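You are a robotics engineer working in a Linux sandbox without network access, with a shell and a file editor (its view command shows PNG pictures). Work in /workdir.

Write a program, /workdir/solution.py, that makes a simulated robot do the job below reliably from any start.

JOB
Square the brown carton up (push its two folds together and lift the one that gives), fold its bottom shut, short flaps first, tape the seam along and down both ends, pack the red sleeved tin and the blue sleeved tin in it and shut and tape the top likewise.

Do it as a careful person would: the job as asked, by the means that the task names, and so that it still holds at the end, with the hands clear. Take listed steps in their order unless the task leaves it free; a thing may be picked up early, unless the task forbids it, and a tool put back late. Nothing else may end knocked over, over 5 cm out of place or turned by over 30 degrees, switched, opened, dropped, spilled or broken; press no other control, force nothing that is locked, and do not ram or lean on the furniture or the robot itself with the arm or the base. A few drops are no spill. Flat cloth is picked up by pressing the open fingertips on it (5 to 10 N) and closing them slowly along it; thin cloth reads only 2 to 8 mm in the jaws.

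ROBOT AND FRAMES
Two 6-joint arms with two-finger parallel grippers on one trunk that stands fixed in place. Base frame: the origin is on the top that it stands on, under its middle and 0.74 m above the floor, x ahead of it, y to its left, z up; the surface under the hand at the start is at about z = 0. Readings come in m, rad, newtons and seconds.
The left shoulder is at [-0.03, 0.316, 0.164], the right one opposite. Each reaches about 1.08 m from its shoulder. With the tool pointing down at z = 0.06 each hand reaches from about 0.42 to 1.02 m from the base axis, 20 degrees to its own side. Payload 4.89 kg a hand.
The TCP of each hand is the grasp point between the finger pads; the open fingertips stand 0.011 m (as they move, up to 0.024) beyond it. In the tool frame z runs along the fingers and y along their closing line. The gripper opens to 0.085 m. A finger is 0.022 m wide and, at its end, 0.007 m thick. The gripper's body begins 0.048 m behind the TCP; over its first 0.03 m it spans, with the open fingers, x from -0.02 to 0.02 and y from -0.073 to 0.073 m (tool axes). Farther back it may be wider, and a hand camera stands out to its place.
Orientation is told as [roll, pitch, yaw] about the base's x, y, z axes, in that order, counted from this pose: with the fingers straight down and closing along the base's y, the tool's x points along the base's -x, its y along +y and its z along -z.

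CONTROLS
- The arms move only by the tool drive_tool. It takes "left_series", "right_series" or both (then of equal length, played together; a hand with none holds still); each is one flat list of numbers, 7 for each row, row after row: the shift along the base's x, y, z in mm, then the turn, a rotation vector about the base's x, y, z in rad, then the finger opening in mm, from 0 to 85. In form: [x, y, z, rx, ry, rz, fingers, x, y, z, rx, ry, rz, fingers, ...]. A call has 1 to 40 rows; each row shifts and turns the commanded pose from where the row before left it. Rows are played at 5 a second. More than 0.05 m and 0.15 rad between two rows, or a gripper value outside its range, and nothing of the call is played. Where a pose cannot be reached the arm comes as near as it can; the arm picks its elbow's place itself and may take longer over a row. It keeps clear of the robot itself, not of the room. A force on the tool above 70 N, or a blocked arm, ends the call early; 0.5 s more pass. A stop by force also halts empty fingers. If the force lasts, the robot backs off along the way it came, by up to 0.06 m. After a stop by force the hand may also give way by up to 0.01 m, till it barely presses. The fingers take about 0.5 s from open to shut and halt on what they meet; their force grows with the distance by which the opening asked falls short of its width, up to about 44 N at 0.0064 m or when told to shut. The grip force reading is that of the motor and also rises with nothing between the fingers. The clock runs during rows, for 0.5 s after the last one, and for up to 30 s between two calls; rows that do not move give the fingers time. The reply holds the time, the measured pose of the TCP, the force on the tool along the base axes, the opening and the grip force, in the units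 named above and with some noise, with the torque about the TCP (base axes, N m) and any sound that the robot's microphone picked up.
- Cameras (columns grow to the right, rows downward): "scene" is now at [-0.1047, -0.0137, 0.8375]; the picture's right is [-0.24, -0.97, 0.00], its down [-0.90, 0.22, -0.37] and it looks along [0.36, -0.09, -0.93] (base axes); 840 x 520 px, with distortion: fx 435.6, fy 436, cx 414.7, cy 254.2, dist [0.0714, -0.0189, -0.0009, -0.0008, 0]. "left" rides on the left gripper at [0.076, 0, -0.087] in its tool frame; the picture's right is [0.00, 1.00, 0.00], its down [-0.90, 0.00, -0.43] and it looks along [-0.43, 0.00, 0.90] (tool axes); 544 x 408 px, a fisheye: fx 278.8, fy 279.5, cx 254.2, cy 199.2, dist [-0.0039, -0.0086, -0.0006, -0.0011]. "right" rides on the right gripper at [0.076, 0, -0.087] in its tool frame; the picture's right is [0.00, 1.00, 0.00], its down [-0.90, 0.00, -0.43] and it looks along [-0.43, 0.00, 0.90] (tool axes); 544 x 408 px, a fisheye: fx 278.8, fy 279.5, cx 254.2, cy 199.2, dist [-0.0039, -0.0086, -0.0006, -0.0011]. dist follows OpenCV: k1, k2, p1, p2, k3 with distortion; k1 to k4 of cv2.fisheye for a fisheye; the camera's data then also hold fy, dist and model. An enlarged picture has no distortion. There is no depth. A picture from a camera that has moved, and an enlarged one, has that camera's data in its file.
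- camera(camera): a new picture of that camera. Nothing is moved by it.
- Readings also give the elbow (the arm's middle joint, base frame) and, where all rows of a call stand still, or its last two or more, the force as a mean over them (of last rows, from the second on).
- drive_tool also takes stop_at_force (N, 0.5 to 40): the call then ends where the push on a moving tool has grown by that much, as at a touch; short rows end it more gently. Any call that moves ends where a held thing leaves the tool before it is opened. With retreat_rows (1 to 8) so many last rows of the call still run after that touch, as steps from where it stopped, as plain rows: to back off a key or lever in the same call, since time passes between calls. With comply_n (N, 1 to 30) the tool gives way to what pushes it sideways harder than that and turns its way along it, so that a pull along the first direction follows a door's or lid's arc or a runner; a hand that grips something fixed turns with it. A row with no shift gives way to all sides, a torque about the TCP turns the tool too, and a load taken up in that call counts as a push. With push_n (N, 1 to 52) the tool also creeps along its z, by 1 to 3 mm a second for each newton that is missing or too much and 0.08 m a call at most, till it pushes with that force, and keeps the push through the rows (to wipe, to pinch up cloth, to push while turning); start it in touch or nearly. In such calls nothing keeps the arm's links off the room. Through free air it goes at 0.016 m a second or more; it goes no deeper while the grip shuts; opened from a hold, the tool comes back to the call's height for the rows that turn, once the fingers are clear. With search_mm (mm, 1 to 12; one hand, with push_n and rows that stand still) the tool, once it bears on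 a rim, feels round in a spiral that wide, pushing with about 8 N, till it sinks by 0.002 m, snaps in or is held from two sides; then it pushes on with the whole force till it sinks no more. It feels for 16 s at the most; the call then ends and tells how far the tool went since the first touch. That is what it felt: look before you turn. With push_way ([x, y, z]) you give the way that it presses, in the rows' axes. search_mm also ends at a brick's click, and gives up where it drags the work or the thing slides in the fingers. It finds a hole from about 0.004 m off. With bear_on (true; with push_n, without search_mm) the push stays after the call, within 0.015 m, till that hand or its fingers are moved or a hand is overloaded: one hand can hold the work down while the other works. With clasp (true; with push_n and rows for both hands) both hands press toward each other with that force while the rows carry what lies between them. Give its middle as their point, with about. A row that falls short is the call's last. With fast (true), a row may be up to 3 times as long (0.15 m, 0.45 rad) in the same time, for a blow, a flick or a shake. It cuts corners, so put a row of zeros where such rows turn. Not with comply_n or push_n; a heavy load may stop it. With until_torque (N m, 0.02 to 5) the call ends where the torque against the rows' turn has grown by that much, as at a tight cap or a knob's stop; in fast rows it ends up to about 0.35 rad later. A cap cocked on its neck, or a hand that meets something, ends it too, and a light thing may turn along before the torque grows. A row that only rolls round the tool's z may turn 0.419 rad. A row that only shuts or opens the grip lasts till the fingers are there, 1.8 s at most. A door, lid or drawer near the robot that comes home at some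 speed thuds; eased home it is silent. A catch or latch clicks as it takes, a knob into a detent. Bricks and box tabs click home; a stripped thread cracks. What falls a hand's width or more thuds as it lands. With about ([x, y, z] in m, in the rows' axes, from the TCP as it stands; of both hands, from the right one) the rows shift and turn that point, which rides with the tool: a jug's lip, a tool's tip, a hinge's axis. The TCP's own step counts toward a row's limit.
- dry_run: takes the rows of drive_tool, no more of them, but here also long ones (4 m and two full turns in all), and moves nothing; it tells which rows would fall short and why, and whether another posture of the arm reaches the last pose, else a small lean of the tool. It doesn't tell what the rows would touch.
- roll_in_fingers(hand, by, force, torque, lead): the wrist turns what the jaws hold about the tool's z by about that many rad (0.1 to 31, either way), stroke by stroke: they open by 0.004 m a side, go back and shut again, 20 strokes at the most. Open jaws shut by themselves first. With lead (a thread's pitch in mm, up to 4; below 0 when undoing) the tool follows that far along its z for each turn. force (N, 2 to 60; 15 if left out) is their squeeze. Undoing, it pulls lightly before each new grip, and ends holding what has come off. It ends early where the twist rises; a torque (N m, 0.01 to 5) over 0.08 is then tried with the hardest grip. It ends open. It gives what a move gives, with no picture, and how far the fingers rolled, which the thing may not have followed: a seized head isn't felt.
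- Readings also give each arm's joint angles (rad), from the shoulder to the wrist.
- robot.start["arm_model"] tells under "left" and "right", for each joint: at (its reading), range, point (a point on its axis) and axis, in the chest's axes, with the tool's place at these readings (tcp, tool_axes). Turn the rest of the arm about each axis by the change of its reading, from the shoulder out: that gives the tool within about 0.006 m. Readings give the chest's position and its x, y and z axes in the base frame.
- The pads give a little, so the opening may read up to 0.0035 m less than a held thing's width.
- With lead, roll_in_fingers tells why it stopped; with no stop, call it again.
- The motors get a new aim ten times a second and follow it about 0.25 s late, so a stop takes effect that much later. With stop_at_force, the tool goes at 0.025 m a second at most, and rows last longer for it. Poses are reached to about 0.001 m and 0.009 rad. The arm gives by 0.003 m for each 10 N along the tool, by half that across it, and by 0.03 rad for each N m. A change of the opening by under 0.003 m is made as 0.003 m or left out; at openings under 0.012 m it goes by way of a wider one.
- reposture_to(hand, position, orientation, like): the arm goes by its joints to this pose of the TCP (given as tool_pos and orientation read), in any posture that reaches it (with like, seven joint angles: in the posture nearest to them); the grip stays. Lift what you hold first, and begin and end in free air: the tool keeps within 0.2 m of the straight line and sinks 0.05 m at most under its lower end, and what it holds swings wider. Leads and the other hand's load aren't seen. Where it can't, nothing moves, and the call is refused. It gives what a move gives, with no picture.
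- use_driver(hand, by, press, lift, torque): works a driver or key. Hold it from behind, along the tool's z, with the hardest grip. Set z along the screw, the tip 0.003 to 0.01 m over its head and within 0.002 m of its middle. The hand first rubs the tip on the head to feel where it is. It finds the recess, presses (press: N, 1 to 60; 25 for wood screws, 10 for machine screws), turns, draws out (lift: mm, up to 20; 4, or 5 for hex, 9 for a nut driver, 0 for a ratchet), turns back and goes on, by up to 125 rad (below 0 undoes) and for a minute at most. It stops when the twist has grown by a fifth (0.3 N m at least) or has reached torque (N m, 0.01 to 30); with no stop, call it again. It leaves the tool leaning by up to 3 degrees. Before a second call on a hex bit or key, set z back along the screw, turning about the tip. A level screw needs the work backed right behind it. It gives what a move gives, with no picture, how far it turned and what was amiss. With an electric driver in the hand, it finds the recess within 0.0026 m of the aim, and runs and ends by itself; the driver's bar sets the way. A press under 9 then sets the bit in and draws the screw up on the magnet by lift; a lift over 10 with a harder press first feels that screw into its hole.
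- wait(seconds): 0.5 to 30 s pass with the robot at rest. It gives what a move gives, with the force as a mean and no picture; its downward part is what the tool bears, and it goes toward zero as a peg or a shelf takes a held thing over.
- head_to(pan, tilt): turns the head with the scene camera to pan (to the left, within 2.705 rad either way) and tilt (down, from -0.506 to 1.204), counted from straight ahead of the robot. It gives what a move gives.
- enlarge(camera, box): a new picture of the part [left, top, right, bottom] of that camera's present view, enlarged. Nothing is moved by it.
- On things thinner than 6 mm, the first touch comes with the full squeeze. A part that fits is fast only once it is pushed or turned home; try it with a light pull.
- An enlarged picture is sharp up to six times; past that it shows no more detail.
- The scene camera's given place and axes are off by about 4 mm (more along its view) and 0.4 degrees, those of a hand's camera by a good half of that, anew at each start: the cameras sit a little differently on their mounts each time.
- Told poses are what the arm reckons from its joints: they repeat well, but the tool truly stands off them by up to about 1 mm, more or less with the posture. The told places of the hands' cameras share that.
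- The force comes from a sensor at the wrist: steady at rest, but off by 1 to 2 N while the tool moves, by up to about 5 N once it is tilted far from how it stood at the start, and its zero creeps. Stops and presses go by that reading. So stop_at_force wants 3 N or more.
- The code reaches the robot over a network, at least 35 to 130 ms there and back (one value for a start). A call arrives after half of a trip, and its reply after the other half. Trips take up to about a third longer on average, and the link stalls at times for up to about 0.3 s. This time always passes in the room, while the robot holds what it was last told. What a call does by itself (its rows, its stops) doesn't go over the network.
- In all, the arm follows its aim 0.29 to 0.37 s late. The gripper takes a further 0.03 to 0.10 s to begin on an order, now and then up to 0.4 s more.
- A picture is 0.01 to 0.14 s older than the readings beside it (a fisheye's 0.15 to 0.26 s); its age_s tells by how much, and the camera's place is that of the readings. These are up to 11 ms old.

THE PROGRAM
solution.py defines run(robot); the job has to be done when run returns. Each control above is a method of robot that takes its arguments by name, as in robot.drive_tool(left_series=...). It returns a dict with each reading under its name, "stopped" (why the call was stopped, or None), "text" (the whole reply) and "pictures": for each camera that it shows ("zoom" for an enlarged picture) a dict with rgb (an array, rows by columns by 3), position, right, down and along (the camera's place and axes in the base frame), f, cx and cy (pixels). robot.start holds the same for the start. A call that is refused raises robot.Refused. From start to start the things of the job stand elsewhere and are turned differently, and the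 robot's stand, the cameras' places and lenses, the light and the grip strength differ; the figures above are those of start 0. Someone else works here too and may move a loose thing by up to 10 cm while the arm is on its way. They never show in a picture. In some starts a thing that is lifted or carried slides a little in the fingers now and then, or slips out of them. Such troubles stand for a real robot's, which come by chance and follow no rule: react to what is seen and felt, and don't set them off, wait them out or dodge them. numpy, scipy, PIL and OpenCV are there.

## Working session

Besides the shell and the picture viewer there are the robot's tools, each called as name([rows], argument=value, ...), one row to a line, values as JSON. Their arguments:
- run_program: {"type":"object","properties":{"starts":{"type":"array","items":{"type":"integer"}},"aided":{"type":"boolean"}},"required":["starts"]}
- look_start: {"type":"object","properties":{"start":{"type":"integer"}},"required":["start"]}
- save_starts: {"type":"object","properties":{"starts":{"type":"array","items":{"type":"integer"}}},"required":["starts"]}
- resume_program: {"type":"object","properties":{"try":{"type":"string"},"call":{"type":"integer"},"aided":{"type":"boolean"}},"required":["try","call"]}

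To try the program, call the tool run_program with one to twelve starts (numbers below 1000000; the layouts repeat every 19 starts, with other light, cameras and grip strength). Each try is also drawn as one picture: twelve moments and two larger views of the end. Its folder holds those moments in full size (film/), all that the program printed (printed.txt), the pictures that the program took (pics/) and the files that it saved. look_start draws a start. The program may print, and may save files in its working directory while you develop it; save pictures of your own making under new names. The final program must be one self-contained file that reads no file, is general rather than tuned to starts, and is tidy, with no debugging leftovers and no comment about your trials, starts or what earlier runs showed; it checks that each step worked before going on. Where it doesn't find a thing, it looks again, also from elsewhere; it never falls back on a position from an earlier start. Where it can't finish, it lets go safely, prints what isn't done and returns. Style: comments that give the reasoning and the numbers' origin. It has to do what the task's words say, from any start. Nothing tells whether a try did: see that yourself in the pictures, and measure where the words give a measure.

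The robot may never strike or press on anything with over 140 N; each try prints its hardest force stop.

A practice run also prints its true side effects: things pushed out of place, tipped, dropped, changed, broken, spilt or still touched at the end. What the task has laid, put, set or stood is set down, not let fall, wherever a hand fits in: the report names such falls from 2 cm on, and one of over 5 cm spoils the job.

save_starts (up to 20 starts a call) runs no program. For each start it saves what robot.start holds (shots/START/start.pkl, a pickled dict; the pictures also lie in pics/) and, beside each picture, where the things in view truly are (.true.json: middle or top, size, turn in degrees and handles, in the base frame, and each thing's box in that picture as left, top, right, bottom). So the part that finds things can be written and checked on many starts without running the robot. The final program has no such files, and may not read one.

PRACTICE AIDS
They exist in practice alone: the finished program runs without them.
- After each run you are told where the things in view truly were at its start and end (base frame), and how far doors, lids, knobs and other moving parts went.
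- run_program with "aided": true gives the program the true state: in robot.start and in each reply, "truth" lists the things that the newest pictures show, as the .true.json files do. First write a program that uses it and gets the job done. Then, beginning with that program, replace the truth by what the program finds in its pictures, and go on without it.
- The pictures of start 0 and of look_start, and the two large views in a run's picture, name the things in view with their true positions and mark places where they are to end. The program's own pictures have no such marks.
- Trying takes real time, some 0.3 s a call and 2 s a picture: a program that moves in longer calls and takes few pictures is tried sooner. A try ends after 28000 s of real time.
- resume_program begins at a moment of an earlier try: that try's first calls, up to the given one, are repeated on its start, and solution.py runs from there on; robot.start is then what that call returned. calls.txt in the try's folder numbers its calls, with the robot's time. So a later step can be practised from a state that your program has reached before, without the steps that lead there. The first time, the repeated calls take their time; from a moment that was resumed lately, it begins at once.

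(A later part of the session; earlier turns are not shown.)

run_program(starts=[344,327,328,329,331,332,333,334,335,336,337,342])

```text
start 344: the program ran to its end; ended at 1631 s after 526 calls; force stops 0; side effects: none; picture: runs/092_start344/film.png
truly, at the start (base frame, m): red sleeved tin middle [0.213, -0.409, 0.021], turned -15.0 degrees; brown carton inside top [0.135, -0.673, 0.079], turned -44.0 degrees; blue sleeved tin middle [0.483, -0.457, 0.021], turned -83.0 degrees; leaflet middle [0.597, 0.05, 0.133], turned -90.0 degrees; flat strap middle [0.466, 0.05, 0.015], turned -90.0 degrees; brown carton back bottom flap middle [0.212, -0.809, 0.011], turned to 0.0 degrees (shut 90.0, open 0.0); flat strap middle [0.418, 0.05, 0.015], turned -90.0 degrees; end handle middle [0.425, -0.218, 0.009], turned -90.0 degrees; tack pin middle [0.324, -0.205, 0.025], turned -90.0 degrees; brown carton front bottom flap middle [0.104, -0.704, 0.002], turned to 0.0 degrees (shut 90.0, open 0.0); brown carton left bottom flap middle [0.089, -0.684, 0.008], turned to 0.0 degrees (shut 90.0, open 0.0); brown carton back wall middle [0.274, -0.745, 0.011], turned to 178.0 degrees (shut 90.0, open 0.0); tack pin middle [0.324, -0.25, 0.025], turned -90.0 degrees; tack pin middle [0.281, -0.205, 0.025], turned -90.0 degrees; brown carton left wall middle [0.148, -0.623, 0.008], turned to 2.0 degrees (shut 90.0, open 0.0); end handle middle [0.425, -0.293, 0.009], turned -90.0 degrees
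truly, at the end (base frame, m): brown carton middle [0.315, -0.425, 0.052], turned 45.0 degrees
truly, parts that move: brown carton back bottom flap turns from 90 (shut) to 0 (open) degrees: 0 at the start, -7.2 to 90.3 on the way, 90 at the end; brown carton front bottom flap turns from 90 (shut) to 0 (open) degrees: 0 at the start, -2.7 to 90.3 on the way, 90 at the end; brown carton left bottom flap turns from 90 (shut) to 0 (open) degrees: 0 at the start, 0 to 115.1 on the way, 89.7 at the end; brown carton back wall turns from 90 (shut) to 0 (open) degrees: 178 at the start, 45 to 178 on the way, 90.9 at the end; brown carton left wall turns from 90 (shut) to 0 (open) degrees: 2 at the start, 2 to 135 on the way, 89.1 at the end; brown carton front top flap turns from 90 (shut) to 0 (open) degrees: 0 at the start, -0.2 to 90.3 on the way, 90.3 at the end; brown carton back top flap turns from 90 (shut) to 0 (open) degrees: 0 at the start, -0.2 to 90.3 on the way, 90.3 at the end; brown carton left top flap turns from 90 (shut) to 0 (open) degrees: 0 at the start, -0.1 to 115.1 on the way, 90 at the end
Done: square the carton.
Done: stand it bottom up.
Done: fold the bottom's short flaps.
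Done: fold the bottom's long flaps.
Letting go and looking again: a move was stopped (stopped in row 11 (right hand): the held thing left the tool; the commanded pose is now the measured one).
Done: tape the bottom.
Done: turn the box over.
Letting go and looking again: a move was stopped (stopped in row 6 (right hand): the force on the tool changed by as much as was asked; the commanded pose now lies on the row's line, as far along as the tool got).
Done: pack the red tin.
Done: pack the blue tin.
Done: fold the top's short flaps.
Done: fold the top's long flaps.
Done: tape the top.
Done: put the tape gun back.

start 327: the program ran to its end; ended at 1141 s after 421 calls; force stops 0; side effects: none; picture: runs/092_start327/film.png
truly, at the start (base frame, m): brown carton middle [0.212, -0.233, 0.002], turned -58.0 degrees; red sleeved tin middle [0.155, -0.039, 0.021], turned 139.0 degrees; blue sleeved tin middle [0.411, -0.003, 0.021], turned -76.0 degrees; round pie tin middle [0.615, 0.005, 0.023], turned -90.0 degrees; end handle middle [0.425, 0.107, 0.009], turned -90.0 degrees; thumb nut middle [0.324, 0.095, 0.018], turned -90.0 degrees; round pie tin middle [0.62, -0.7, 0.023], turned -90.0 degrees; tack pin middle [0.324, 0.15, 0.025], turned -90.0 degrees; round pie tin middle [0.62, 0.13, 0.023], turned -90.0 degrees; end handle middle [0.425, 0.182, 0.009], turned -90.0 degrees; thumb nut middle [0.281, 0.095, 0.018], turned -90.0 degrees; leaflet middle [0.572, -0.31, 0.133], turned -89.0 degrees; tack pin middle [0.281, 0.15, 0.025], turned -90.0 degrees; tack pin middle [0.324, 0.195, 0.025], turned -90.0 degrees; thumb nut middle [0.238, 0.095, 0.018], turned -90.0 degrees; brown carton left top flap middle [0.271, -0.167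, 0.008], turned to 0.0 degrees (shut 90.0, open 0.0)
truly, at the end (base frame, m): brown carton middle [0.288, -0.022, 0.052], turned 41.0 degrees; brown carton inside top [0.339, -0.08, 0.008], turned 41.0 degrees
truly, parts that move: brown carton left top flap turns from 90 (shut) to 0 (open) degrees: 0 at the start, 0 to 115.6 on the way, 90 at the end; brown carton front top flap turns from 90 (shut) to 0 (open) degrees: 0 at the start, -5.7 to 90.3 on the way, 90.3 at the end; brown carton left wall turns from 90 (shut) to 0 (open) degrees: 2 at the start, 2 to 135 on the way, 89.3 at the end; brown carton left bottom flap turns from 90 (shut) to 0 (open) degrees: 0 at the start, 0 to 116.9 on the way, 89.7 at the end; brown carton front bottom flap turns from 90 (shut) to 0 (open) degrees: 0 at the start, -2.8 to 90.3 on the way, 90 at the end; brown carton back wall turns from 90 (shut) to 0 (open) degrees: 178 at the start, 45 to 178 on the way, 90.7 at the end; brown carton right wall turns from 90 (shut) to 0 (open) degrees: 2 at the start, 2 to 135 on the way, 89.3 at the end; brown carton back bottom flap turns from 90 (shut) to 0 (open) degrees: 0 at the start, 0 to 90.3 on the way, 90 at the end
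Done: square the carton.
Done: stand it bottom up.
Done: fold the bottom's short flaps.
Done: fold the bottom's long flaps.
Done: tape the bottom.
Done: turn the box over.
Done: pack the red tin.
Done: pack the blue tin.
Done: fold the top's short flaps.
Done: fold the top's long flaps.
Done: tape the top.
Done: put the tape gun back.

start 328: the program ran to its end; ended at 1206 s after 426 calls; force stops 0; side effects: none; picture: runs/092_start328/film.png
truly, at the start (base frame, m): brown carton middle [0.309, -0.267, 0.002], turned -92.0 degrees; red sleeved tin middle [0.299, -0.048, 0.021], turned 4.0 degrees; brown carton inside top [0.265, -0.265, 0.079], turned -92.0 degrees; blue sleeved tin middle [0.429, 0.0, 0.021], turned -70.0 degrees; round pie tin middle [0.615, 0.005, 0.023], turned -90.0 degrees; end handle middle [0.425, 0.107, 0.009], turned -90.0 degrees; thumb nut middle [0.324, 0.095, 0.018], turned -90.0 degrees; brown carton left top flap middle [0.395, -0.245, 0.008], turned to 0.0 degrees (shut 90.0, open 0.0); brown carton front top flap middle [0.398, -0.271, 0.002], turned to 0.0 degrees (shut 90.0, open 0.0); thumb nut middle [0.281, 0.095, 0.018], turned -90.0 degrees; tack pin middle [0.324, 0.15, 0.025], turned -90.0 degrees; round pie tin middle [0.62, 0.13, 0.023], turned -90.0 degrees; brown carton left wall middle [0.31, -0.242, 0.008], turned to 2.0 degrees (shut 90.0, open 0.0); red tape gun middle [0.229, -0.578, 0.029], turned -5.0 degrees; end handle middle [0.425, 0.182, 0.009], turned -90.0 degrees; leaflet middle [0.532, -0.359, 0.133], turned -91.0 degrees
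truly, at the end (base frame, m): brown carton middle [0.286, -0.018, 0.052], turned 43.0 degrees; brown carton inside top [0.339, -0.074, 0.008], turned 43.0 degrees
truly, parts that move: brown carton left top flap turns from 90 (shut) to 0 (open) degrees: 0 at the start, 0 to 115 on the way, 90 at the end; brown carton front top flap turns from 90 (shut) to 0 (open) degrees: 0 at the start, -0.3 to 90.3 on the way, 90.3 at the end; brown carton left wall turns from 90 (shut) to 0 (open) degrees: 2 at the start, 2 to 135 on the way, 89.4 at the end; brown carton left bottom flap turns from 90 (shut) to 0 (open) degrees: 0 at the start, 0 to 115.5 on the way, 89.7 at the end; brown carton front bottom flap turns from 90 (shut) to 0 (open) degrees: 0 at the start, -6.1 to 90.3 on the way, 90 at the end; brown carton back wall turns from 90 (shut) to 0 (open) degrees: 178 at the start, 45 to 178 on the way, 90.6 at the end; brown carton back bottom flap turns from 90 (shut) to 0 (open) degrees: 0 at the start, -6 to 90.3 on the way, 90 at the end; brown carton back top flap turns from 90 (shut) to 0 (open) degrees: 0 at the start, 0 to 90.3 on the way, 90.1 at the end
Done: square the carton.
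Done: stand it bottom up.
Done: fold the bottom's short flaps.
Done: fold the bottom's long flaps.
Done: tape the bottom.
Done: turn the box over.
Done: pack the red tin.
Done: pack the blue tin.
Done: fold the top's short flaps.
Done: fold the top's long flaps.
Done: tape the top.
Done: put the tape gun back.

start 329: the program ran to its end; ended at 1285 s after 451 calls; force stops 0; side effects: none; picture: runs/092_start329/film.png
truly, at the start (base frame, m): red sleeved tin middle [0.2, -0.065, 0.021], turned 18.0 degrees; brown carton inside top [0.081, -0.289, 0.079], turned -7.0 degrees; blue sleeved tin middle [0.432, -0.045, 0.021], turned 35.0 degrees; round pie tin middle [0.565, -0.045, 0.023], turned -90.0 degrees; round pie tin middle [0.57, 0.08, 0.023], turned -90.0 degrees; end handle middle [0.375, 0.057, 0.009], turned -90.0 degrees; leaflet middle [0.54, -0.413, 0.133], turned -88.0 degrees; end handle middle [0.375, 0.132, 0.009], turned -90.0 degrees; thumb nut middle [0.274, 0.045, 0.018], turned -90.0 degrees; tack pin middle [0.274, 0.1, 0.025], turned -90.0 degrees; thumb nut middle [0.231, 0.045, 0.018], turned -90.0 degrees; tack pin middle [0.274, 0.145, 0.025], turned -90.0 degrees; red tape gun middle [0.193, -0.611, 0.029], turned 26.0 degrees; tack pin middle [0.231, 0.1, 0.025], turned -90.0 degrees; brown carton back top flap middle [0.245, -0.173, 0.011], turned to 0.0 degrees (shut 90.0, open 0.0); tack pin middle [0.231, 0.145, 0.025], turned -90.0 degrees
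truly, at the end (base frame, m): brown carton middle [0.247, -0.076, 0.052], turned 55.0 degrees; brown carton inside top [0.31, -0.12, 0.008], turned 55.0 degrees
truly, parts that move: brown carton back top flap turns from 90 (shut) to 0 (open) degrees: 0 at the start, -4.8 to 90.3 on the way, 90.3 at the end; brown carton back wall turns from 90 (shut) to 0 (open) degrees: 178 at the start, 45 to 178 on the way, 90.9 at the end; brown carton right top flap turns from 90 (shut) to 0 (open) degrees: -0 at the start, -0 to 114.6 on the way, 90 at the end; brown carton left top flap turns from 90 (shut) to 0 (open) degrees: 0 at the start, 0 to 113.9 on the way, 90 at the end; brown carton front top flap turns from 90 (shut) to 0 (open) degrees: 0 at the start, -5.8 to 90.3 on the way, 90.3 at the end; brown carton left wall turns from 90 (shut) to 0 (open) degrees: 2 at the start, 2 to 135 on the way, 89.1 at the end; brown carton back bottom flap turns from 90 (shut) to 0 (open) degrees: 0 at the start, -1.2 to 90.3 on the way, 90 at the end; brown carton front bottom flap turns from 90 (shut) to 0 (open) degrees: 0 at the start, -1.1 to 90.3 on the way, 90 at the end
Done: square the carton.
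Done: stand it bottom up.
Done: fold the bottom's short flaps.
Done: fold the bottom's long flaps.
Done: tape the bottom.
Done: turn the box over.
Done: pack the red tin.
Done: pack the blue tin.
Done: fold the top's short flaps.
Done: fold the top's long flaps.
Done: tape the top.
Done: put the tape gun back.

start 331: the program ran to its end; ended at 1142 s after 420 calls; force stops 0; side effects: none; picture: runs/092_start331/film.png
truly, at the start (base frame, m): brown carton middle [0.235, -0.269, 0.002], turned -87.0 degrees; red sleeved tin middle [0.125, -0.041, 0.021], turned -175.0 degrees; brown carton inside top [0.19, -0.271, 0.079], turned -87.0 degrees; blue sleeved tin middle [0.311, -0.031, 0.021], turned 39.0 degrees; round pie tin middle [0.615, 0.005, 0.023], turned -90.0 degrees; end handle middle [0.425, 0.107, 0.009], turned -90.0 degrees; thumb nut middle [0.324, 0.095, 0.018], turned -90.0 degrees; tack pin middle [0.324, 0.15, 0.025], turned -90.0 degrees; red tape gun middle [0.234, -0.621, 0.029], turned 30.0 degrees; round pie tin middle [0.62, 0.13, 0.023], turned -90.0 degrees; thumb nut middle [0.281, 0.095, 0.018], turned -90.0 degrees; end handle middle [0.425, 0.182, 0.009], turned -90.0 degrees; tack pin middle [0.281, 0.15, 0.025], turned -90.0 degrees; tack pin middle [0.324, 0.195, 0.025], turned -90.0 degrees; thumb nut middle [0.238, 0.095, 0.018], turned -90.0 degrees; brown carton left top flap middle [0.319, -0.239, 0.008], turned to 0.0 degrees (shut 90.0, open 0.0)
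truly, at the end (base frame, m): brown carton middle [0.287, -0.015, 0.052], turned 42.0 degrees; brown carton inside top [0.338, -0.072, 0.008], turned 42.0 degrees
truly, parts that move: brown carton left top flap turns from 90 (shut) to 0 (open) degrees: 0 at the start, 0 to 115.2 on the way, 90 at the end; brown carton left wall turns from 90 (shut) to 0 (open) degrees: 2 at the start, 2 to 135 on the way, 89.8 at the end; brown carton left bottom flap turns from 90 (shut) to 0 (open) degrees: 0 at the start, 0 to 116.5 on the way, 89.7 at the end; brown carton front bottom flap turns from 90 (shut) to 0 (open) degrees: 0 at the start, -0.2 to 90.3 on the way, 90 at the end; brown carton front top flap turns from 90 (shut) to 0 (open) degrees: 0 at the start, -5.9 to 90.3 on the way, 90.3 at the end; brown carton back wall turns from 90 (shut) to 0 (open) degrees: 178 at the start, 45 to 178 on the way, 90.2 at the end; brown carton right wall turns from 90 (shut) to 0 (open) degrees: 2 at the start, 2 to 135 on the way, 89.8 at the end; brown carton back bottom flap turns from 90 (shut) to 0 (open) degrees: 0 at the start, 0 to 90.3 on the way, 90 at the end
Done: square the carton.
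Done: stand it bottom up.
Done: fold the bottom's short flaps.
Done: fold the bottom's long flaps.
Done: tape the bottom.
Done: turn the box over.
Done: pack the red tin.
Done: pack the blue tin.
Done: fold the top's short flaps.
Done: fold the top's long flaps.
Done: tape the top.
Done: put the tape gun back.

start 332: the program ran to its end; ended at 1149 s after 416 calls; force stops 0; side effects: none; picture: runs/092_start332/film.png
truly, at the start (base frame, m): brown carton middle [0.322, -0.069, 0.002], turned -99.0 degrees; red sleeved tin middle [0.17, 0.149, 0.021], turned -48.0 degrees; brown carton inside top [0.278, -0.062, 0.079], turned -99.0 degrees; blue sleeved tin middle [0.371, 0.124, 0.021], turned -124.0 degrees; leaflet middle [0.587, -0.078, 0.133], turned -91.0 degrees; round pie tin middle [0.62, 0.33, 0.023], turned -90.0 degrees; round pie tin middle [0.615, 0.205, 0.023], turned -90.0 degrees; end handle middle [0.425, 0.382, 0.009], turned -90.0 degrees; end handle middle [0.425, 0.307, 0.009], turned -90.0 degrees; brown carton back top flap middle [0.387, -0.231, 0.011], turned to 0.0 degrees (shut 90.0, open 0.0); brown carton front top flap middle [0.41, -0.082, 0.002], turned to 0.0 degrees (shut 90.0, open 0.0); brown carton left top flap middle [0.41, -0.057, 0.008], turned to 0.0 degrees (shut 90.0, open 0.0); tack pin middle [0.324, 0.35, 0.025], turned -90.0 degrees; tack pin middle [0.324, 0.395, 0.025], turned -90.0 degrees; leaflet middle [0.597, 0.65, 0.133], turned -90.0 degrees; thumb nut middle [0.324, 0.295, 0.018], turned -90.0 degrees
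truly, at the end (base frame, m): brown carton middle [0.24, 0.05, 0.052], turned 42.0 degrees
truly, parts that move: brown carton back top flap turns from 90 (shut) to 0 (open) degrees: 0 at the start, -0.2 to 90.3 on the way, 90.3 at the end; brown carton front top flap turns from 90 (shut) to 0 (open) degrees: 0 at the start, 0 to 90.3 on the way, 90.3 at the end; brown carton left top flap turns from 90 (shut) to 0 (open) degrees: 0 at the start, 0 to 113.9 on the way, 90 at the end; brown carton left wall turns from 90 (shut) to 0 (open) degrees: 2 at the start, 2 to 135 on the way, 89.3 at the end; brown carton left bottom flap turns from 90 (shut) to 0 (open) degrees: 0 at the start, 0 to 117.9 on the way, 89.7 at the end; brown carton front bottom flap turns from 90 (shut) to 0 (open) degrees: 0 at the start, -0.1 to 90.3 on the way, 90 at the end; brown carton back wall turns from 90 (shut) to 0 (open) degrees: 178 at the start, 45 to 178 on the way, 90.7 at the end; brown carton back bottom flap turns from 90 (shut) to 0 (open) degrees: 0 at the start, 0 to 90.3 on the way, 90 at the end
Done: square the carton.
Done: stand it bottom up.
Done: fold the bottom's short flaps.
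Done: fold the bottom's long flaps.
Done: tape the bottom.
Done: turn the box over.
Letting go and looking again: a move was stopped (stopped in row 7 (left hand): the force on the tool changed by as much as was asked; the commanded pose now lies on the row's line, as far along as the tool got).
Done: pack the red tin.
Done: pack the blue tin.
Done: fold the top's short flaps.
Done: fold the top's long flaps.
Done: tape the top.
Done: put the tape gun back.

start 333: the program ran to its end; ended at 1215 s after 428 calls; force stops 0; side effects: none; picture: runs/092_start333/film.png
truly, at the start (base frame, m): brown carton middle [0.331, 0.018, 0.002], turned -94.0 degrees; red sleeved tin middle [0.183, 0.247, 0.021], turned 105.0 degrees; brown carton inside top [0.286, 0.021, 0.079], turned -94.0 degrees; blue sleeved tin middle [0.397, 0.302, 0.021], turned -60.0 degrees; leaflet middle [0.584, -0.051, 0.133], turned -88.0 degrees; brown carton left top flap middle [0.417, 0.038, 0.008], turned to 0.0 degrees (shut 90.0, open 0.0); brown carton front top flap middle [0.419, 0.012, 0.002], turned to 0.0 degrees (shut 90.0, open 0.0); brown carton back top flap middle [0.41, -0.137, 0.011], turned to 0.0 degrees (shut 90.0, open 0.0); round pie tin middle [0.62, 0.43, 0.023], turned -90.0 degrees; leaflet middle [0.597, 0.75, 0.133], turned -90.0 degrees; brown carton left wall middle [0.332, 0.043, 0.008], turned to 2.0 degrees (shut 90.0, open 0.0); end handle middle [0.425, 0.482, 0.009], turned -90.0 degrees; brown carton back wall middle [0.321, -0.132, 0.011], turned to 178.0 degrees (shut 90.0, open 0.0); end handle middle [0.425, 0.407, 0.009], turned -90.0 degrees; tack pin middle [0.324, 0.495, 0.025], turned -90.0 degrees; tack pin middle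 [0.324, 0.45, 0.025], turned -90.0 degrees
truly, at the end (base frame, m): brown carton middle [0.237, 0.053, 0.052], turned 42.0 degrees
truly, parts that move: brown carton left top flap turns from 90 (shut) to 0 (open) degrees: 0 at the start, 0 to 114.6 on the way, 90 at the end; brown carton front top flap turns from 90 (shut) to 0 (open) degrees: 0 at the start, -5.6 to 90.3 on the way, 90.3 at the end; brown carton back top flap turns from 90 (shut) to 0 (open) degrees: 0 at the start, -4.7 to 90.3 on the way, 90.3 at the end; brown carton left wall turns from 90 (shut) to 0 (open) degrees: 2 at the start, 2 to 134.8 on the way, 89.7 at the end; brown carton back wall turns from 90 (shut) to 0 (open) degrees: 178 at the start, 45.2 to 178 on the way, 90.3 at the end; brown carton left bottom flap turns from 90 (shut) to 0 (open) degrees: 0 at the start, 0 to 119.2 on the way, 89.7 at the end; brown carton front bottom flap turns from 90 (shut) to 0 (open) degrees: 0 at the start, -8.3 to 90.3 on the way, 90 at the end; brown carton back bottom flap turns from 90 (shut) to 0 (open) degrees: 0 at the start, -5.6 to 90.3 on the way, 90 at the end
Done: square the carton.
Done: stand it bottom up.
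Done: fold the bottom's short flaps.
Done: fold the bottom's long flaps.
Letting go and looking again: a move was stopped (stopped in row 4 (left hand): the held thing left the tool; the commanded pose is now the measured one).
Done: tape the bottom.
Done: turn the box over.
Done: pack the red tin.
Done: pack the blue tin.
Done: fold the top's short flaps.
Done: fold the top's long flaps.
Done: tape the top.
Done: put the tape gun back.

start 334: the program ran to its end; ended at 1133 s after 425 calls; force stops 0; side effects: none; picture: runs/092_start334/film.png
truly, at the start (base frame, m): brown carton middle [0.248, -0.287, 0.002], turned -74.0 degrees; red sleeved tin middle [0.227, -0.093, 0.021], turned 29.0 degrees; brown carton inside top [0.205, -0.299, 0.079], turned -74.0 degrees; blue sleeved tin middle [0.403, -0.094, 0.021], turned 72.0 degrees; round pie tin middle [0.615, 0.005, 0.023], turned -90.0 degrees; end handle middle [0.425, 0.107, 0.009], turned -90.0 degrees; thumb nut middle [0.324, 0.095, 0.018], turned -90.0 degrees; leaflet middle [0.59, -0.362, 0.133], turned -90.0 degrees; brown carton left top flap middle [0.323, -0.24, 0.008], turned to 0.0 degrees (shut 90.0, open 0.0); thumb nut middle [0.281, 0.095, 0.018], turned -90.0 degrees; tack pin middle [0.324, 0.15, 0.025], turned -90.0 degrees; round pie tin middle [0.62, 0.13, 0.023], turned -90.0 degrees; end handle middle [0.425, 0.182, 0.009], turned -90.0 degrees; brown carton front top flap middle [0.334, -0.263, 0.002], turned to 0.0 degrees (shut 90.0, open 0.0); brown carton back top flap middle [0.374, -0.407, 0.011], turned to 0.0 degrees (shut 90.0, open 0.0); tack pin middle [0.281, 0.15, 0.025], turned -90.0 degrees
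truly, at the end (base frame, m): brown carton middle [0.286, -0.022, 0.052], turned 43.0 degrees; brown carton inside top [0.339, -0.078, 0.008], turned 43.0 degrees
truly, parts that move: brown carton left top flap turns from 90 (shut) to 0 (open) degrees: 0 at the start, 0 to 114.4 on the way, 90 at the end; brown carton front top flap turns from 90 (shut) to 0 (open) degrees: 0 at the start, -0.7 to 90.3 on the way, 90.3 at the end; brown carton back top flap turns from 90 (shut) to 0 (open) degrees: 0 at the start, 0 to 90.3 on the way, 90.3 at the end; brown carton left wall turns from 90 (shut) to 0 (open) degrees: 2 at the start, 2 to 135 on the way, 89.3 at the end; brown carton left bottom flap turns from 90 (shut) to 0 (open) degrees: 0 at the start, 0 to 118.2 on the way, 89.7 at the end; brown carton front bottom flap turns from 90 (shut) to 0 (open) degrees: 0 at the start, -2.5 to 90.3 on the way, 90 at the end; brown carton back wall turns from 90 (shut) to 0 (open) degrees: 178 at the start, 45 to 178 on the way, 90.7 at the end; brown carton back bottom flap turns from 90 (shut) to 0 (open) degrees: 0 at the start, 0 to 90.3 on the way, 90 at the end
Letting go and looking again: the red tin is not where it was.
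Done: square the carton.
Done: stand it bottom up.
Done: fold the bottom's short flaps.
Done: fold the bottom's long flaps.
Done: tape the bottom.
Done: turn the box over.
Done: pack the red tin.
Done: pack the blue tin.
Done: fold the top's short flaps.
Done: fold the top's long flaps.
Done: tape the top.
Done: put the tape gun back.

start 335: the program ran to its end; ended at 1097 s after 390 calls; force stops 0; side effects: none; picture: runs/092_start335/film.png
truly, at the start (base frame, m): brown carton middle [0.245, -0.103, 0.002], turned -81.0 degrees; red sleeved tin middle [0.197, 0.086, 0.021], turned -26.0 degrees; brown carton inside top [0.201, -0.11, 0.079], turned -81.0 degrees; blue sleeved tin middle [0.449, 0.073, 0.021], turned 61.0 degrees; leaflet middle [0.577, -0.241, 0.133], turned -88.0 degrees; brown carton back top flap middle [0.355, -0.238, 0.011], turned to 0.0 degrees (shut 90.0, open 0.0); round pie tin middle [0.615, 0.105, 0.023], turned -90.0 degrees; round pie tin middle [0.62, 0.23, 0.023], turned -90.0 degrees; brown carton back wall middle [0.267, -0.252, 0.011], turned to 178.0 degrees (shut 90.0, open 0.0); end handle middle [0.425, 0.207, 0.009], turned -90.0 degrees; brown carton front top flap middle [0.333, -0.09, 0.002], turned to 0.0 degrees (shut 90.0, open 0.0); end handle middle [0.425, 0.282, 0.009], turned -90.0 degrees; thumb nut middle [0.324, 0.195, 0.018], turned -90.0 degrees; brown carton left top flap middle [0.325, -0.066, 0.008], turned to 0.0 degrees (shut 90.0, open 0.0); tack pin middle [0.324, 0.25, 0.025], turned -90.0 degrees; red tape gun middle [0.285, -0.554, 0.029], turned 0.0 degrees
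truly, at the end (base frame, m): brown carton middle [0.24, 0.051, 0.052], turned 42.0 degrees
truly, parts that move: brown carton back top flap turns from 90 (shut) to 0 (open) degrees: 0 at the start, 0 to 90.3 on the way, 90.2 at the end; brown carton back wall turns from 90 (shut) to 0 (open) degrees: 178 at the start, 45 to 178 on the way, 90.7 at the end; brown carton front top flap turns from 90 (shut) to 0 (open) degrees: 0 at the start, 0 to 90.3 on the way, 90.3 at the end; brown carton left top flap turns from 90 (shut) to 0 (open) degrees: 0 at the start, 0 to 115 on the way, 90 at the end; brown carton left wall turns from 90 (shut) to 0 (open) degrees: 2 at the start, 2 to 135 on the way, 89.3 at the end; brown carton left bottom flap turns from 90 (shut) to 0 (open) degrees: 0 at the start, 0 to 117.1 on the way, 89.7 at the end; brown carton front bottom flap turns from 90 (shut) to 0 (open) degrees: 0 at the start, -2.8 to 90.3 on the way, 90 at the end; brown carton back bottom flap turns from 90 (shut) to 0 (open) degrees: 0 at the start, 0 to 90.3 on the way, 90 at the end
Done: square the carton.
Done: stand it bottom up.
Done: fold the bottom's short flaps.
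Done: fold the bottom's long flaps.
Done: tape the bottom.
Done: turn the box over.
Done: pack the red tin.
Done: pack the blue tin.
Done: fold the top's short flaps.
Done: fold the top's long flaps.
Done: tape the top.
Done: put the tape gun back.

start 336: the program ran to its end; ended at 1364 s after 496 calls; force stops 0; side effects: none; picture: runs/092_start336/film.png
truly, at the start (base frame, m): brown carton middle [0.281, -0.216, 0.002], turned -113.0 degrees; red sleeved tin middle [0.181, 0.02, 0.021], turned -172.0 degrees; brown carton inside top [0.24, -0.199, 0.079], turned -113.0 degrees; blue sleeved tin middle [0.428, 0.068, 0.021], turned 66.0 degrees; round pie tin middle [0.565, 0.055, 0.023], turned -90.0 degrees; leaflet middle [0.522, -0.263, 0.133], turned -98.0 degrees; round pie tin middle [0.57, -0.65, 0.023], turned -90.0 degrees; brown carton back top flap middle [0.305, -0.389, 0.011], turned to 0.0 degrees (shut 90.0, open 0.0); end handle middle [0.375, 0.157, 0.009], turned -90.0 degrees; round pie tin middle [0.57, 0.18, 0.023], turned -90.0 degrees; brown carton left top flap middle [0.369, -0.226, 0.008], turned to 0.0 degrees (shut 90.0, open 0.0); thumb nut middle [0.274, 0.145, 0.018], turned -90.0 degrees; brown carton left wall middle [0.291, -0.193, 0.008], turned to 2.0 degrees (shut 90.0, open 0.0); red tape gun middle [0.189, -0.587, 0.029], turned -9.0 degrees; brown carton front top flap middle [0.363, -0.251, 0.002], turned to 0.0 degrees (shut 90.0, open 0.0); end handle middle [0.375, 0.232, 0.009], turned -90.0 degrees
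truly, at the end (base frame, m): brown carton middle [0.242, 0.017, 0.052], turned 53.0 degrees
truly, parts that move: brown carton back top flap turns from 90 (shut) to 0 (open) degrees: 0 at the start, 0 to 90.3 on the way, 90.3 at the end; brown carton left top flap turns from 90 (shut) to 0 (open) degrees: 0 at the start, 0 to 115.2 on the way, 90 at the end; brown carton left wall turns from 90 (shut) to 0 (open) degrees: 2 at the start, 2 to 135 on the way, 89.3 at the end; brown carton front top flap turns from 90 (shut) to 0 (open) degrees: 0 at the start, -0.2 to 90.3 on the way, 90.3 at the end; brown carton left bottom flap turns from 90 (shut) to 0 (open) degrees: 0 at the start, 0 to 117.1 on the way, 89.7 at the end; brown carton front bottom flap turns from 90 (shut) to 0 (open) degrees: 0 at the start, -1.5 to 90.3 on the way, 90 at the end; brown carton back wall turns from 90 (shut) to 0 (open) degrees: 178 at the start, 45 to 178 on the way, 90.7 at the end; brown carton back bottom flap turns from 90 (shut) to 0 (open) degrees: 0 at the start, -1.5 to 90.3 on the way, 90 at the end
Done: square the carton.
Done: stand it bottom up.
Done: fold the bottom's short flaps.
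Done: fold the bottom's long flaps.
Done: tape the bottom.
Done: turn the box over.
Letting go and looking again: the carton is not where it was.
Letting go and looking again: the fingers missed the red tin.
Done: pack the red tin.
Done: pack the blue tin.
Done: fold the top's short flaps.
Done: fold the top's long flaps.
Done: tape the top.
Done: put the tape gun back.

start 337: the program ran to its end; ended at 1343 s after 458 calls; force stops 0; side effects: none; picture: runs/092_start337/film.png
truly, at the start (base frame, m): brown carton middle [0.166, -0.21, 0.002], turned -86.0 degrees; red sleeved tin middle [0.147, 0.007, 0.021], turned -118.0 degrees; brown carton inside top [0.122, -0.213, 0.079], turned -86.0 degrees; blue sleeved tin middle [0.435, 0.021, 0.021], turned 115.0 degrees; leaflet middle [0.519, -0.265, 0.133], turned -87.0 degrees; round pie tin middle [0.57, -0.65, 0.023], turned -90.0 degrees; brown carton left top flap middle [0.249, -0.178, 0.008], turned to 0.0 degrees (shut 90.0, open 0.0); round pie tin middle [0.565, 0.055, 0.023], turned -90.0 degrees; thumb nut middle [0.274, 0.145, 0.018], turned -90.0 degrees; end handle middle [0.375, 0.157, 0.009], turned -90.0 degrees; brown carton front top flap middle [0.255, -0.203, 0.002], turned to 0.0 degrees (shut 90.0, open 0.0); thumb nut middle [0.231, 0.145, 0.018], turned -90.0 degrees; tack pin middle [0.274, 0.2, 0.025], turned -90.0 degrees; red tape gun middle [0.216, -0.574, 0.029], turned -10.0 degrees; brown carton left wall middle [0.164, -0.184, 0.008], turned to 2.0 degrees (shut 90.0, open 0.0); thumb nut middle [0.188, 0.145, 0.018], turned -90.0 degrees
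truly, at the end (base frame, m): brown carton middle [0.256, 0.036, 0.052], turned 43.0 degrees
truly, parts that move: brown carton left top flap turns from 90 (shut) to 0 (open) degrees: 0 at the start, 0 to 115.2 on the way, 90 at the end; brown carton front top flap turns from 90 (shut) to 0 (open) degrees: 0 at the start, -0.1 to 90.3 on the way, 90.3 at the end; brown carton left wall turns from 90 (shut) to 0 (open) degrees: 2 at the start, 2 to 135 on the way, 89.5 at the end; brown carton left bottom flap turns from 90 (shut) to 0 (open) degrees: 0 at the start, 0 to 119 on the way, 89.7 at the end; brown carton front bottom flap turns from 90 (shut) to 0 (open) degrees: 0 at the start, -8.5 to 90.3 on the way, 90 at the end; brown carton back wall turns from 90 (shut) to 0 (open) degrees: 178 at the start, 45 to 178 on the way, 90.5 at the end; brown carton right wall turns from 90 (shut) to 0 (open) degrees: 2 at the start, 2 to 135 on the way, 89.5 at the end; brown carton back bottom flap turns from 90 (shut) to 0 (open) degrees: 0 at the start, -5.8 to 90.3 on the way, 90 at the end
Done: square the carton.
Done: stand it bottom up.
Done: fold the bottom's short flaps.
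Done: fold the bottom's long flaps.
Done: tape the bottom.
Done: turn the box over.
Done: pack the red tin.
Done: pack the blue tin.
Done: fold the top's short flaps.
Done: fold the top's long flaps.
Done: tape the top.
Done: put the tape gun back.

start 342: the program ran to its end; ended at 756 s after 276 calls; force stops 0; side effects: none; picture: runs/092_start342/film.png
truly, at the start (base frame, m): brown carton middle [0.188, -0.232, 0.002], turned -116.0 degrees; red sleeved tin middle [0.139, 0.017, 0.021], turned -73.0 degrees; brown carton inside top [0.148, -0.212, 0.079], turned -116.0 degrees; blue sleeved tin middle [0.326, 0.025, 0.021], turned -56.0 degrees; round pie tin middle [0.57, -0.65, 0.023], turned -90.0 degrees; round pie tin middle [0.565, 0.055, 0.023], turned -90.0 degrees; thumb nut middle [0.274, 0.145, 0.018], turned -90.0 degrees; brown carton left top flap middle [0.276, -0.247, 0.008], turned to 0.0 degrees (shut 90.0, open 0.0); end handle middle [0.375, 0.157, 0.009], turned -90.0 degrees; brown carton left wall middle [0.199, -0.209, 0.008], turned to 2.0 degrees (shut 90.0, open 0.0); red tape gun middle [0.21, -0.597, 0.029], turned -13.0 degrees; leaflet middle [0.551, -0.326, 0.133], turned -90.0 degrees; thumb nut middle [0.231, 0.145, 0.018], turned -90.0 degrees; brown carton front top flap middle [0.268, -0.271, 0.002], turned to 0.0 degrees (shut 90.0, open 0.0); tack pin middle [0.274, 0.2, 0.025], turned -90.0 degrees; thumb nut middle [0.188, 0.145, 0.018], turned -90.0 degrees
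truly, at the end (base frame, m): brown carton middle [0.253, 0.04, 0.127], turned -137.0 degrees; red sleeved tin middle [-0.041, 0.218, 0.021], turned 135.0 degrees; brown carton inside top [0.305, -0.016, 0.171], turned -137.0 degrees; blue sleeved tin middle [0.055, 0.16, 0.021], turned 0.0 degrees
truly, parts that move: brown carton left top flap turns from 90 (shut) to 0 (open) degrees: 0 at the start, 0 to 0 on the way, 0 at the end; brown carton left wall turns from 90 (shut) to 0 (open) degrees: 2 at the start, 2 to 134.9 on the way, 89.7 at the end; brown carton front top flap turns from 90 (shut) to 0 (open) degrees: 0 at the start, -0.3 to 1.8 on the way, 0.2 at the end; brown carton left bottom flap turns from 90 (shut) to 0 (open) degrees: 0 at the start, 0 to 117.1 on the way, 87.2 at the end; brown carton front bottom flap turns from 90 (shut) to 0 (open) degrees: 0 at the start, 0 to 90.3 on the way, 50.5 at the end; brown carton back wall turns from 90 (shut) to 0 (open) degrees: 178 at the start, 45.1 to 178 on the way, 90.3 at the end; brown carton back bottom flap turns from 90 (shut) to 0 (open) degrees: 0 at the start, 0 to 90.3 on the way, 52.4 at the end; brown carton back top flap turns from 90 (shut) to 0 (open) degrees: 0 at the start, 0 to 2.1 on the way, 1.5 at the end
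Done: square the carton.
Done: stand it bottom up.
Done: fold the bottom's short flaps.
Done: fold the bottom's long flaps.
Letting go and looking again: the gun has slid in the fingers.
Letting go and looking again: the gun has slid in the fingers.
Letting go and looking again: the gun has slid in the fingers.
Letting go and looking again: the gun has slid in the fingers.
Letting go and looking again: the gun has slid in the fingers.
Letting go and looking again: the gun has slid in the fingers.
Giving up: it did not work in 6 tries. Not done: tape the bottom, turn the box over, pack the red tin, pack the blue tin, fold the top's short flaps, fold the top's long flaps, tape the top, put the tape gun back.
```

```bash
cd /workdir; ls runs/092_start342/pics/*.png | tail -34 | xargs -n1 basename | tr '\n' ' '; grep -n "def grip_on_gun" -A22 src/d_see.py; grep -n "def gun_outline" -A32 src/d_see.py; grep -n "TAPING_GRIPS\b" -B3 -A5 src/e_job.py | head -40; grep -n "def loose_thing" -A22 src/d_see.py; python - <<'E'
import glob,cv2,numpy as np
F=[f for f in sorted(glob.glob('runs/092_start342/pics/*_left.png')) if int(f.split('/')[-1][:3])>150]
ims=[]
for f in F[-12:]:
    im=cv2.imread(f); cv2.putText(im,f.split('/')[-1],(5,20),0,0.7,(0,255,255),2); ims.append(cv2.resize(im,(453,340)))
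ims+=[ims[0]*0]*(-len(ims)%4)
cv2.imwrite('v/a.png',np.vstack([np.hstack(ims[i:i+4]) for i in range(0,len(ims),4)]))
E
```

```text
168_right.png 178_scene.png 179_zoom.png 182_left.png 189_left.png 192_scene.png 199_scene.png 200_zoom.png 203_left.png 210_left.png 213_scene.png 220_scene.png 221_zoom.png 224_left.png 231_left.png 233_scene.png 240_scene.png 241_zoom.png 244_left.png 251_left.png 253_scene.png 261_scene.png 262_zoom.png 265_left.png 272_left.png 274_scene.png 281_scene.png 282_zoom.png 285_left.png 292_left.png 294_scene.png 301_scene.png 302_zoom.png 305_scene.png 541:    def grip_on_gun(self, arm, grip):
542-        """The tool's pose in the frame of the gun that it holds, which may have pivoted and slid between the pads."""
543-        picture, pads = self.hand_picture(arm), pose(arm.tool[:3, 3], axes(arm.tool[:3, 1], arm.tool[:3, 0]))
544-        near, far = (OUTLINES["gun"].refine(picture, arm.tool @ inverse(grip), 0.003, reach, pads) for reach in ((0.003, 4), (0.024, 16)))
545-        gun, score = far if far[1] > near[1] + 0.04 else near
546-        if score < FOUND:
547-            raise Trouble("the gun does not show in the fingers")
548-        return inverse(gun) @ arm.tool
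549-
550-    def flat_carton(self, place):
551-        """Where exactly the flat carton is, which was seen at this place."""
552-        return OUTLINES["carton"].refine(self.close_up(apply(place, FLAT_MIDDLE * X), 0.26), place, 0.004, (0.008, 2))[0]
553-
554-    def box(self, picture, shapes):
555-        """Where the box is and what shape it has, from this picture or else from others; and a close-up of it."""
556-        for picture in chain([picture], self.views()):
557-            box, score = find_box(picture, shapes, self.cell.clutter)
558-            if score > BOX_FOUND:
559-                picture = self.close_up(box.frame[:3, 3], 0.22)
560-                # Card against card shows little, so it takes the close-up to tell which flaps are folded.
561-                box = best_fit(picture, [box.but(folded=folded) for folded in {shape.folded for shape in shapes}])[0]
562-                return fit_box(picture, fit_shape(picture, box))[0], picture
563-        raise Trouble("could not find the box")
183:def gun_outline():
184-    """The red hub and handle, the roll's rim and the roller's black end."""
185-    return Outline(
186-        (step_of(RED, 0.7), circle(HUB, 0.037, 10)),
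187-        (step_of(RED, 0.7), joined(*[straight([-0.148, HANDLE_LINE + s * 0.0105, z], [-0.035, HANDLE_LINE + s * 0.0105, z], s * Y, 4)
188-                                     for s in (1, -1) for z in (0.014, 0.044)],
189-                                   *[straight([x, HANDLE_LINE - 0.007, 0.042], [x, HANDLE_LINE + 0.007, 0.042], s * X, 2)
190-                                     for x, s in ((-0.153, -1), (-0.025, 1))])),
191-        (any_step, circle(HUB, 0.053, 10)),
192-        (step_of(-LIGHT, 0.7), circle(ROLLER * (X + Y) + Z * HUB[2], ROLLER_RADIUS, 4)))
193-
194-
195-def carton_outline():
196-    """The flat carton's slits, rim and creases. The slits lie off its middle, which tells the two folds apart."""
197-    rim, crease, left, right = FLAT_HALF_WIDTH + 0.001, INNER[2], FIXED_FOLD + 0.003, GIVING_FOLD
198-    return Outline(
199-        (dark_line(0.4), joined(*[straight([SLIT[0], s * (crease + 0.003), SLIT[2]], [SLIT[0], s * (rim - 0.003), SLIT[2]], X, 3) for s in (1, -1)])),
200-        (any_step, joined(*[straight([left, s * rim, 0.007], [SLIT[0], s * rim, 0.011], s * Y, 4) for s in (1, -1)],
201-                          *[straight([SLIT[0], s * rim, 0.013], [right, s * rim, 0.012], s * Y, 5) for s in (1, -1)],
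202-                          straight([left, -rim, 0.007], [left, rim, 0.007], -X, 7), straight([right, -rim, 0.012], [right, rim, 0.012], X, 7))),
203-        (dark_line(0.05), joined(*[straight([left, s * crease, 0.008], [right, s * crease, 0.014], Y, 4) for s in (1, -1)])))
204-
205-
206-def box_outline(box, picture, clutter=None):
207-    """The box's edges that its own walls and flaps do not hide in a picture. Clutter has edges everywhere, but the box cannot be in it."""
208-    def possible(frames):
209-        return clutter is None or map_value(clutter, apply(frames, (OUTER - 0.025) * list(product((1, 0, -1), repeat=3)))).all(-1)
210-
211-    plates, edges = box.plates()
212-    points, along = joined(*[straight(a, b, b - a, round(norm(b - a) / 0.035)) for a, b in edges])
213-    sight = unit(apply(inverse(box.frame), picture.position) - points)
214-    hidden = np.zeros(len(points), bool)
215-    for corner, *sides in plates:
13-# The gun's handle lies too near the right arm's base for an upright hand, so that hand leans over the
14-# roll, the farther back the more it leans. For taping a hand comes from behind the handle; the right
15-# one's last joint has the range for that only with its camera underneath.
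16:TAPING_GRIPS = {"left": gun_grip(-44, 1, -0.05), "right": gun_grip(-44, -1, -0.062)}
17-GUN_GRIPS = [gun_grip(lean, camera, at) for lean, at in ((22, -0.054), (30, -0.058), (12, -0.05), (0, -0.045), (40, -0.07), (-22, -0.05))
18:             for camera in (1, -1)] + [TAPING_GRIPS["left"]]
19-PACKING_GRIPS = [tin_grip(10 * end, end, -0.015 * end) for end in (1, -1)]   # one grip, from either end
20-TIN_GRIPS = [tin_grip(lean, camera, 0.025 * lean / 45) for lean in (0, 15, -15, 30, -30, 45, -45) for camera in (1, -1)]
21-HIGH_GRIPS = [raised(grip, 0.014) for grip in TIN_GRIPS]   # for a tin that has fallen among other things
22-JAWS = {"gun": 0.05, **{name: OPEN for name in TINS}}   # the opening with which the hand comes
23-APPROACH = 0.08   # a grip is lined up from this far back, where the hand's camera sees the thing whole
--
28-
29-def lined_up(tool, grip):
30-    """The tool before a grip. For taping a hand is at the end of its reach and leant far, so it comes straight down."""
31:    is_for_taping = any(is_near(grip, taping_grip, 0.02, 15) for taping_grip in TAPING_GRIPS.values())
32-    return raised(tool, APPROACH) if is_for_taping else drawn_back(tool, APPROACH)
33-
34-
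35-def rising(place, grip):
36-    """The tool until a gripped thing leaves the table. Held so far back, the gun would pivot if lifted flat, so the right hand stands it on its nose."""
37-    nose = X * (ROLLER[0] + ROLLER_RADIUS)
38:    return [place @ placed(nose, nose, turn(Y, angle)) @ grip for angle in sweep(0, 60 * is_near(grip, TAPING_GRIPS["right"], 0.02, 15), 10)]
39-
40-
41-def reaching(place, grip):
42-    """The tool lined up before a grip, at it, and lifted."""
43-    poses = rising(place, grip)
--
131-        The left one does so between the arms. The right one works in front of its base and tapes towards
132-        itself; the left hand then only just reaches the box, which has to be turned between folding and taping.
133-        """
134:        self.worker, self.helper, self.taping_grip = arm, self.cell.other(arm), TAPING_GRIPS[arm.side]
135-        self.area, self.reverse, self.swivel = 0 * Z, 0, 0
136-        if arm is self.right:
137-            self.area, self.reverse, self.swivel = np.array([0.08, SHOULDER[1], 0]), 180, 20
138-            arm.folded_back, arm.lowest_joints[0] = FOLDED_UP, -1.8   # its shoulder cannot swing past a box that stands there
139-
535:    def loose_thing(self, name, places, arm):
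536-        """Where a thing is that a hand is lined up on; someone may have moved it meanwhile."""
537-        place, score = find_again(self.hand_picture(arm), name, places)
538-        self.check(name, places[name], lambda: score < FAINT)
539-        return places[name] if score < FAINT or is_near(place, places[name], 0.007, 3.5) else place   # that is this camera's own error
540-
541-    def grip_on_gun(self, arm, grip):
542-        """The tool's pose in the frame of the gun that it holds, which may have pivoted and slid between the pads."""
543-        picture, pads = self.hand_picture(arm), pose(arm.tool[:3, 3], axes(arm.tool[:3, 1], arm.tool[:3, 0]))
544-        near, far = (OUTLINES["gun"].refine(picture, arm.tool @ inverse(grip), 0.003, reach, pads) for reach in ((0.003, 4), (0.024, 16)))
545-        gun, score = far if far[1] > near[1] + 0.04 else near
546-        if score < FOUND:
547-            raise Trouble("the gun does not show in the fingers")
548-        return inverse(gun) @ arm.tool
549-
550-    def flat_carton(self, place):
551-        """Where exactly the flat carton is, which was seen at this place."""
552-        return OUTLINES["carton"].refine(self.close_up(apply(place, FLAT_MIDDLE * X), 0.26), place, 0.004, (0.008, 2))[0]
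553-
554-    def box(self, picture, shapes):
555-        """Where the box is and what shape it has, from this picture or else from others; and a close-up of it."""
556-        for picture in chain([picture], self.views()):
557-            box, score = find_box(picture, shapes, self.cell.clutter)
```

View /workdir/v/a.png

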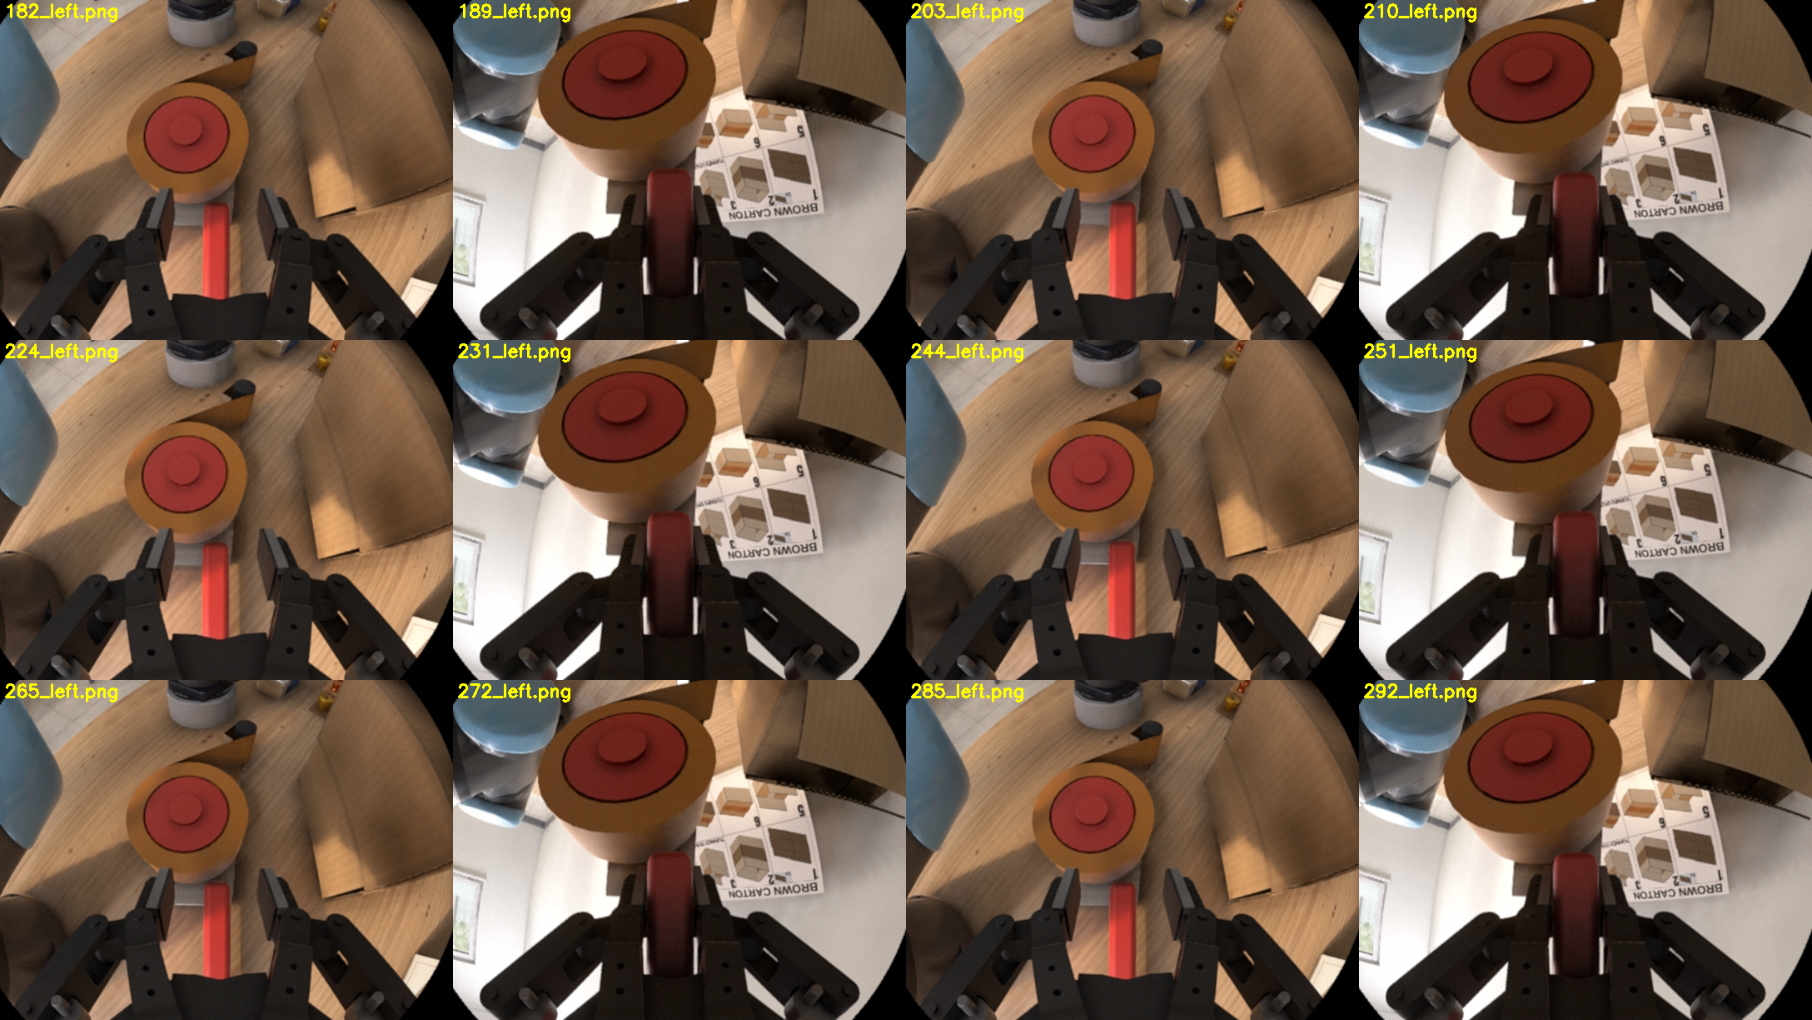

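save_starts(starts=[342])

```text
shots/342: start.pkl, pics/000_scene.true.json, pics/000_right.true.json, pics/000_left.true.json
```

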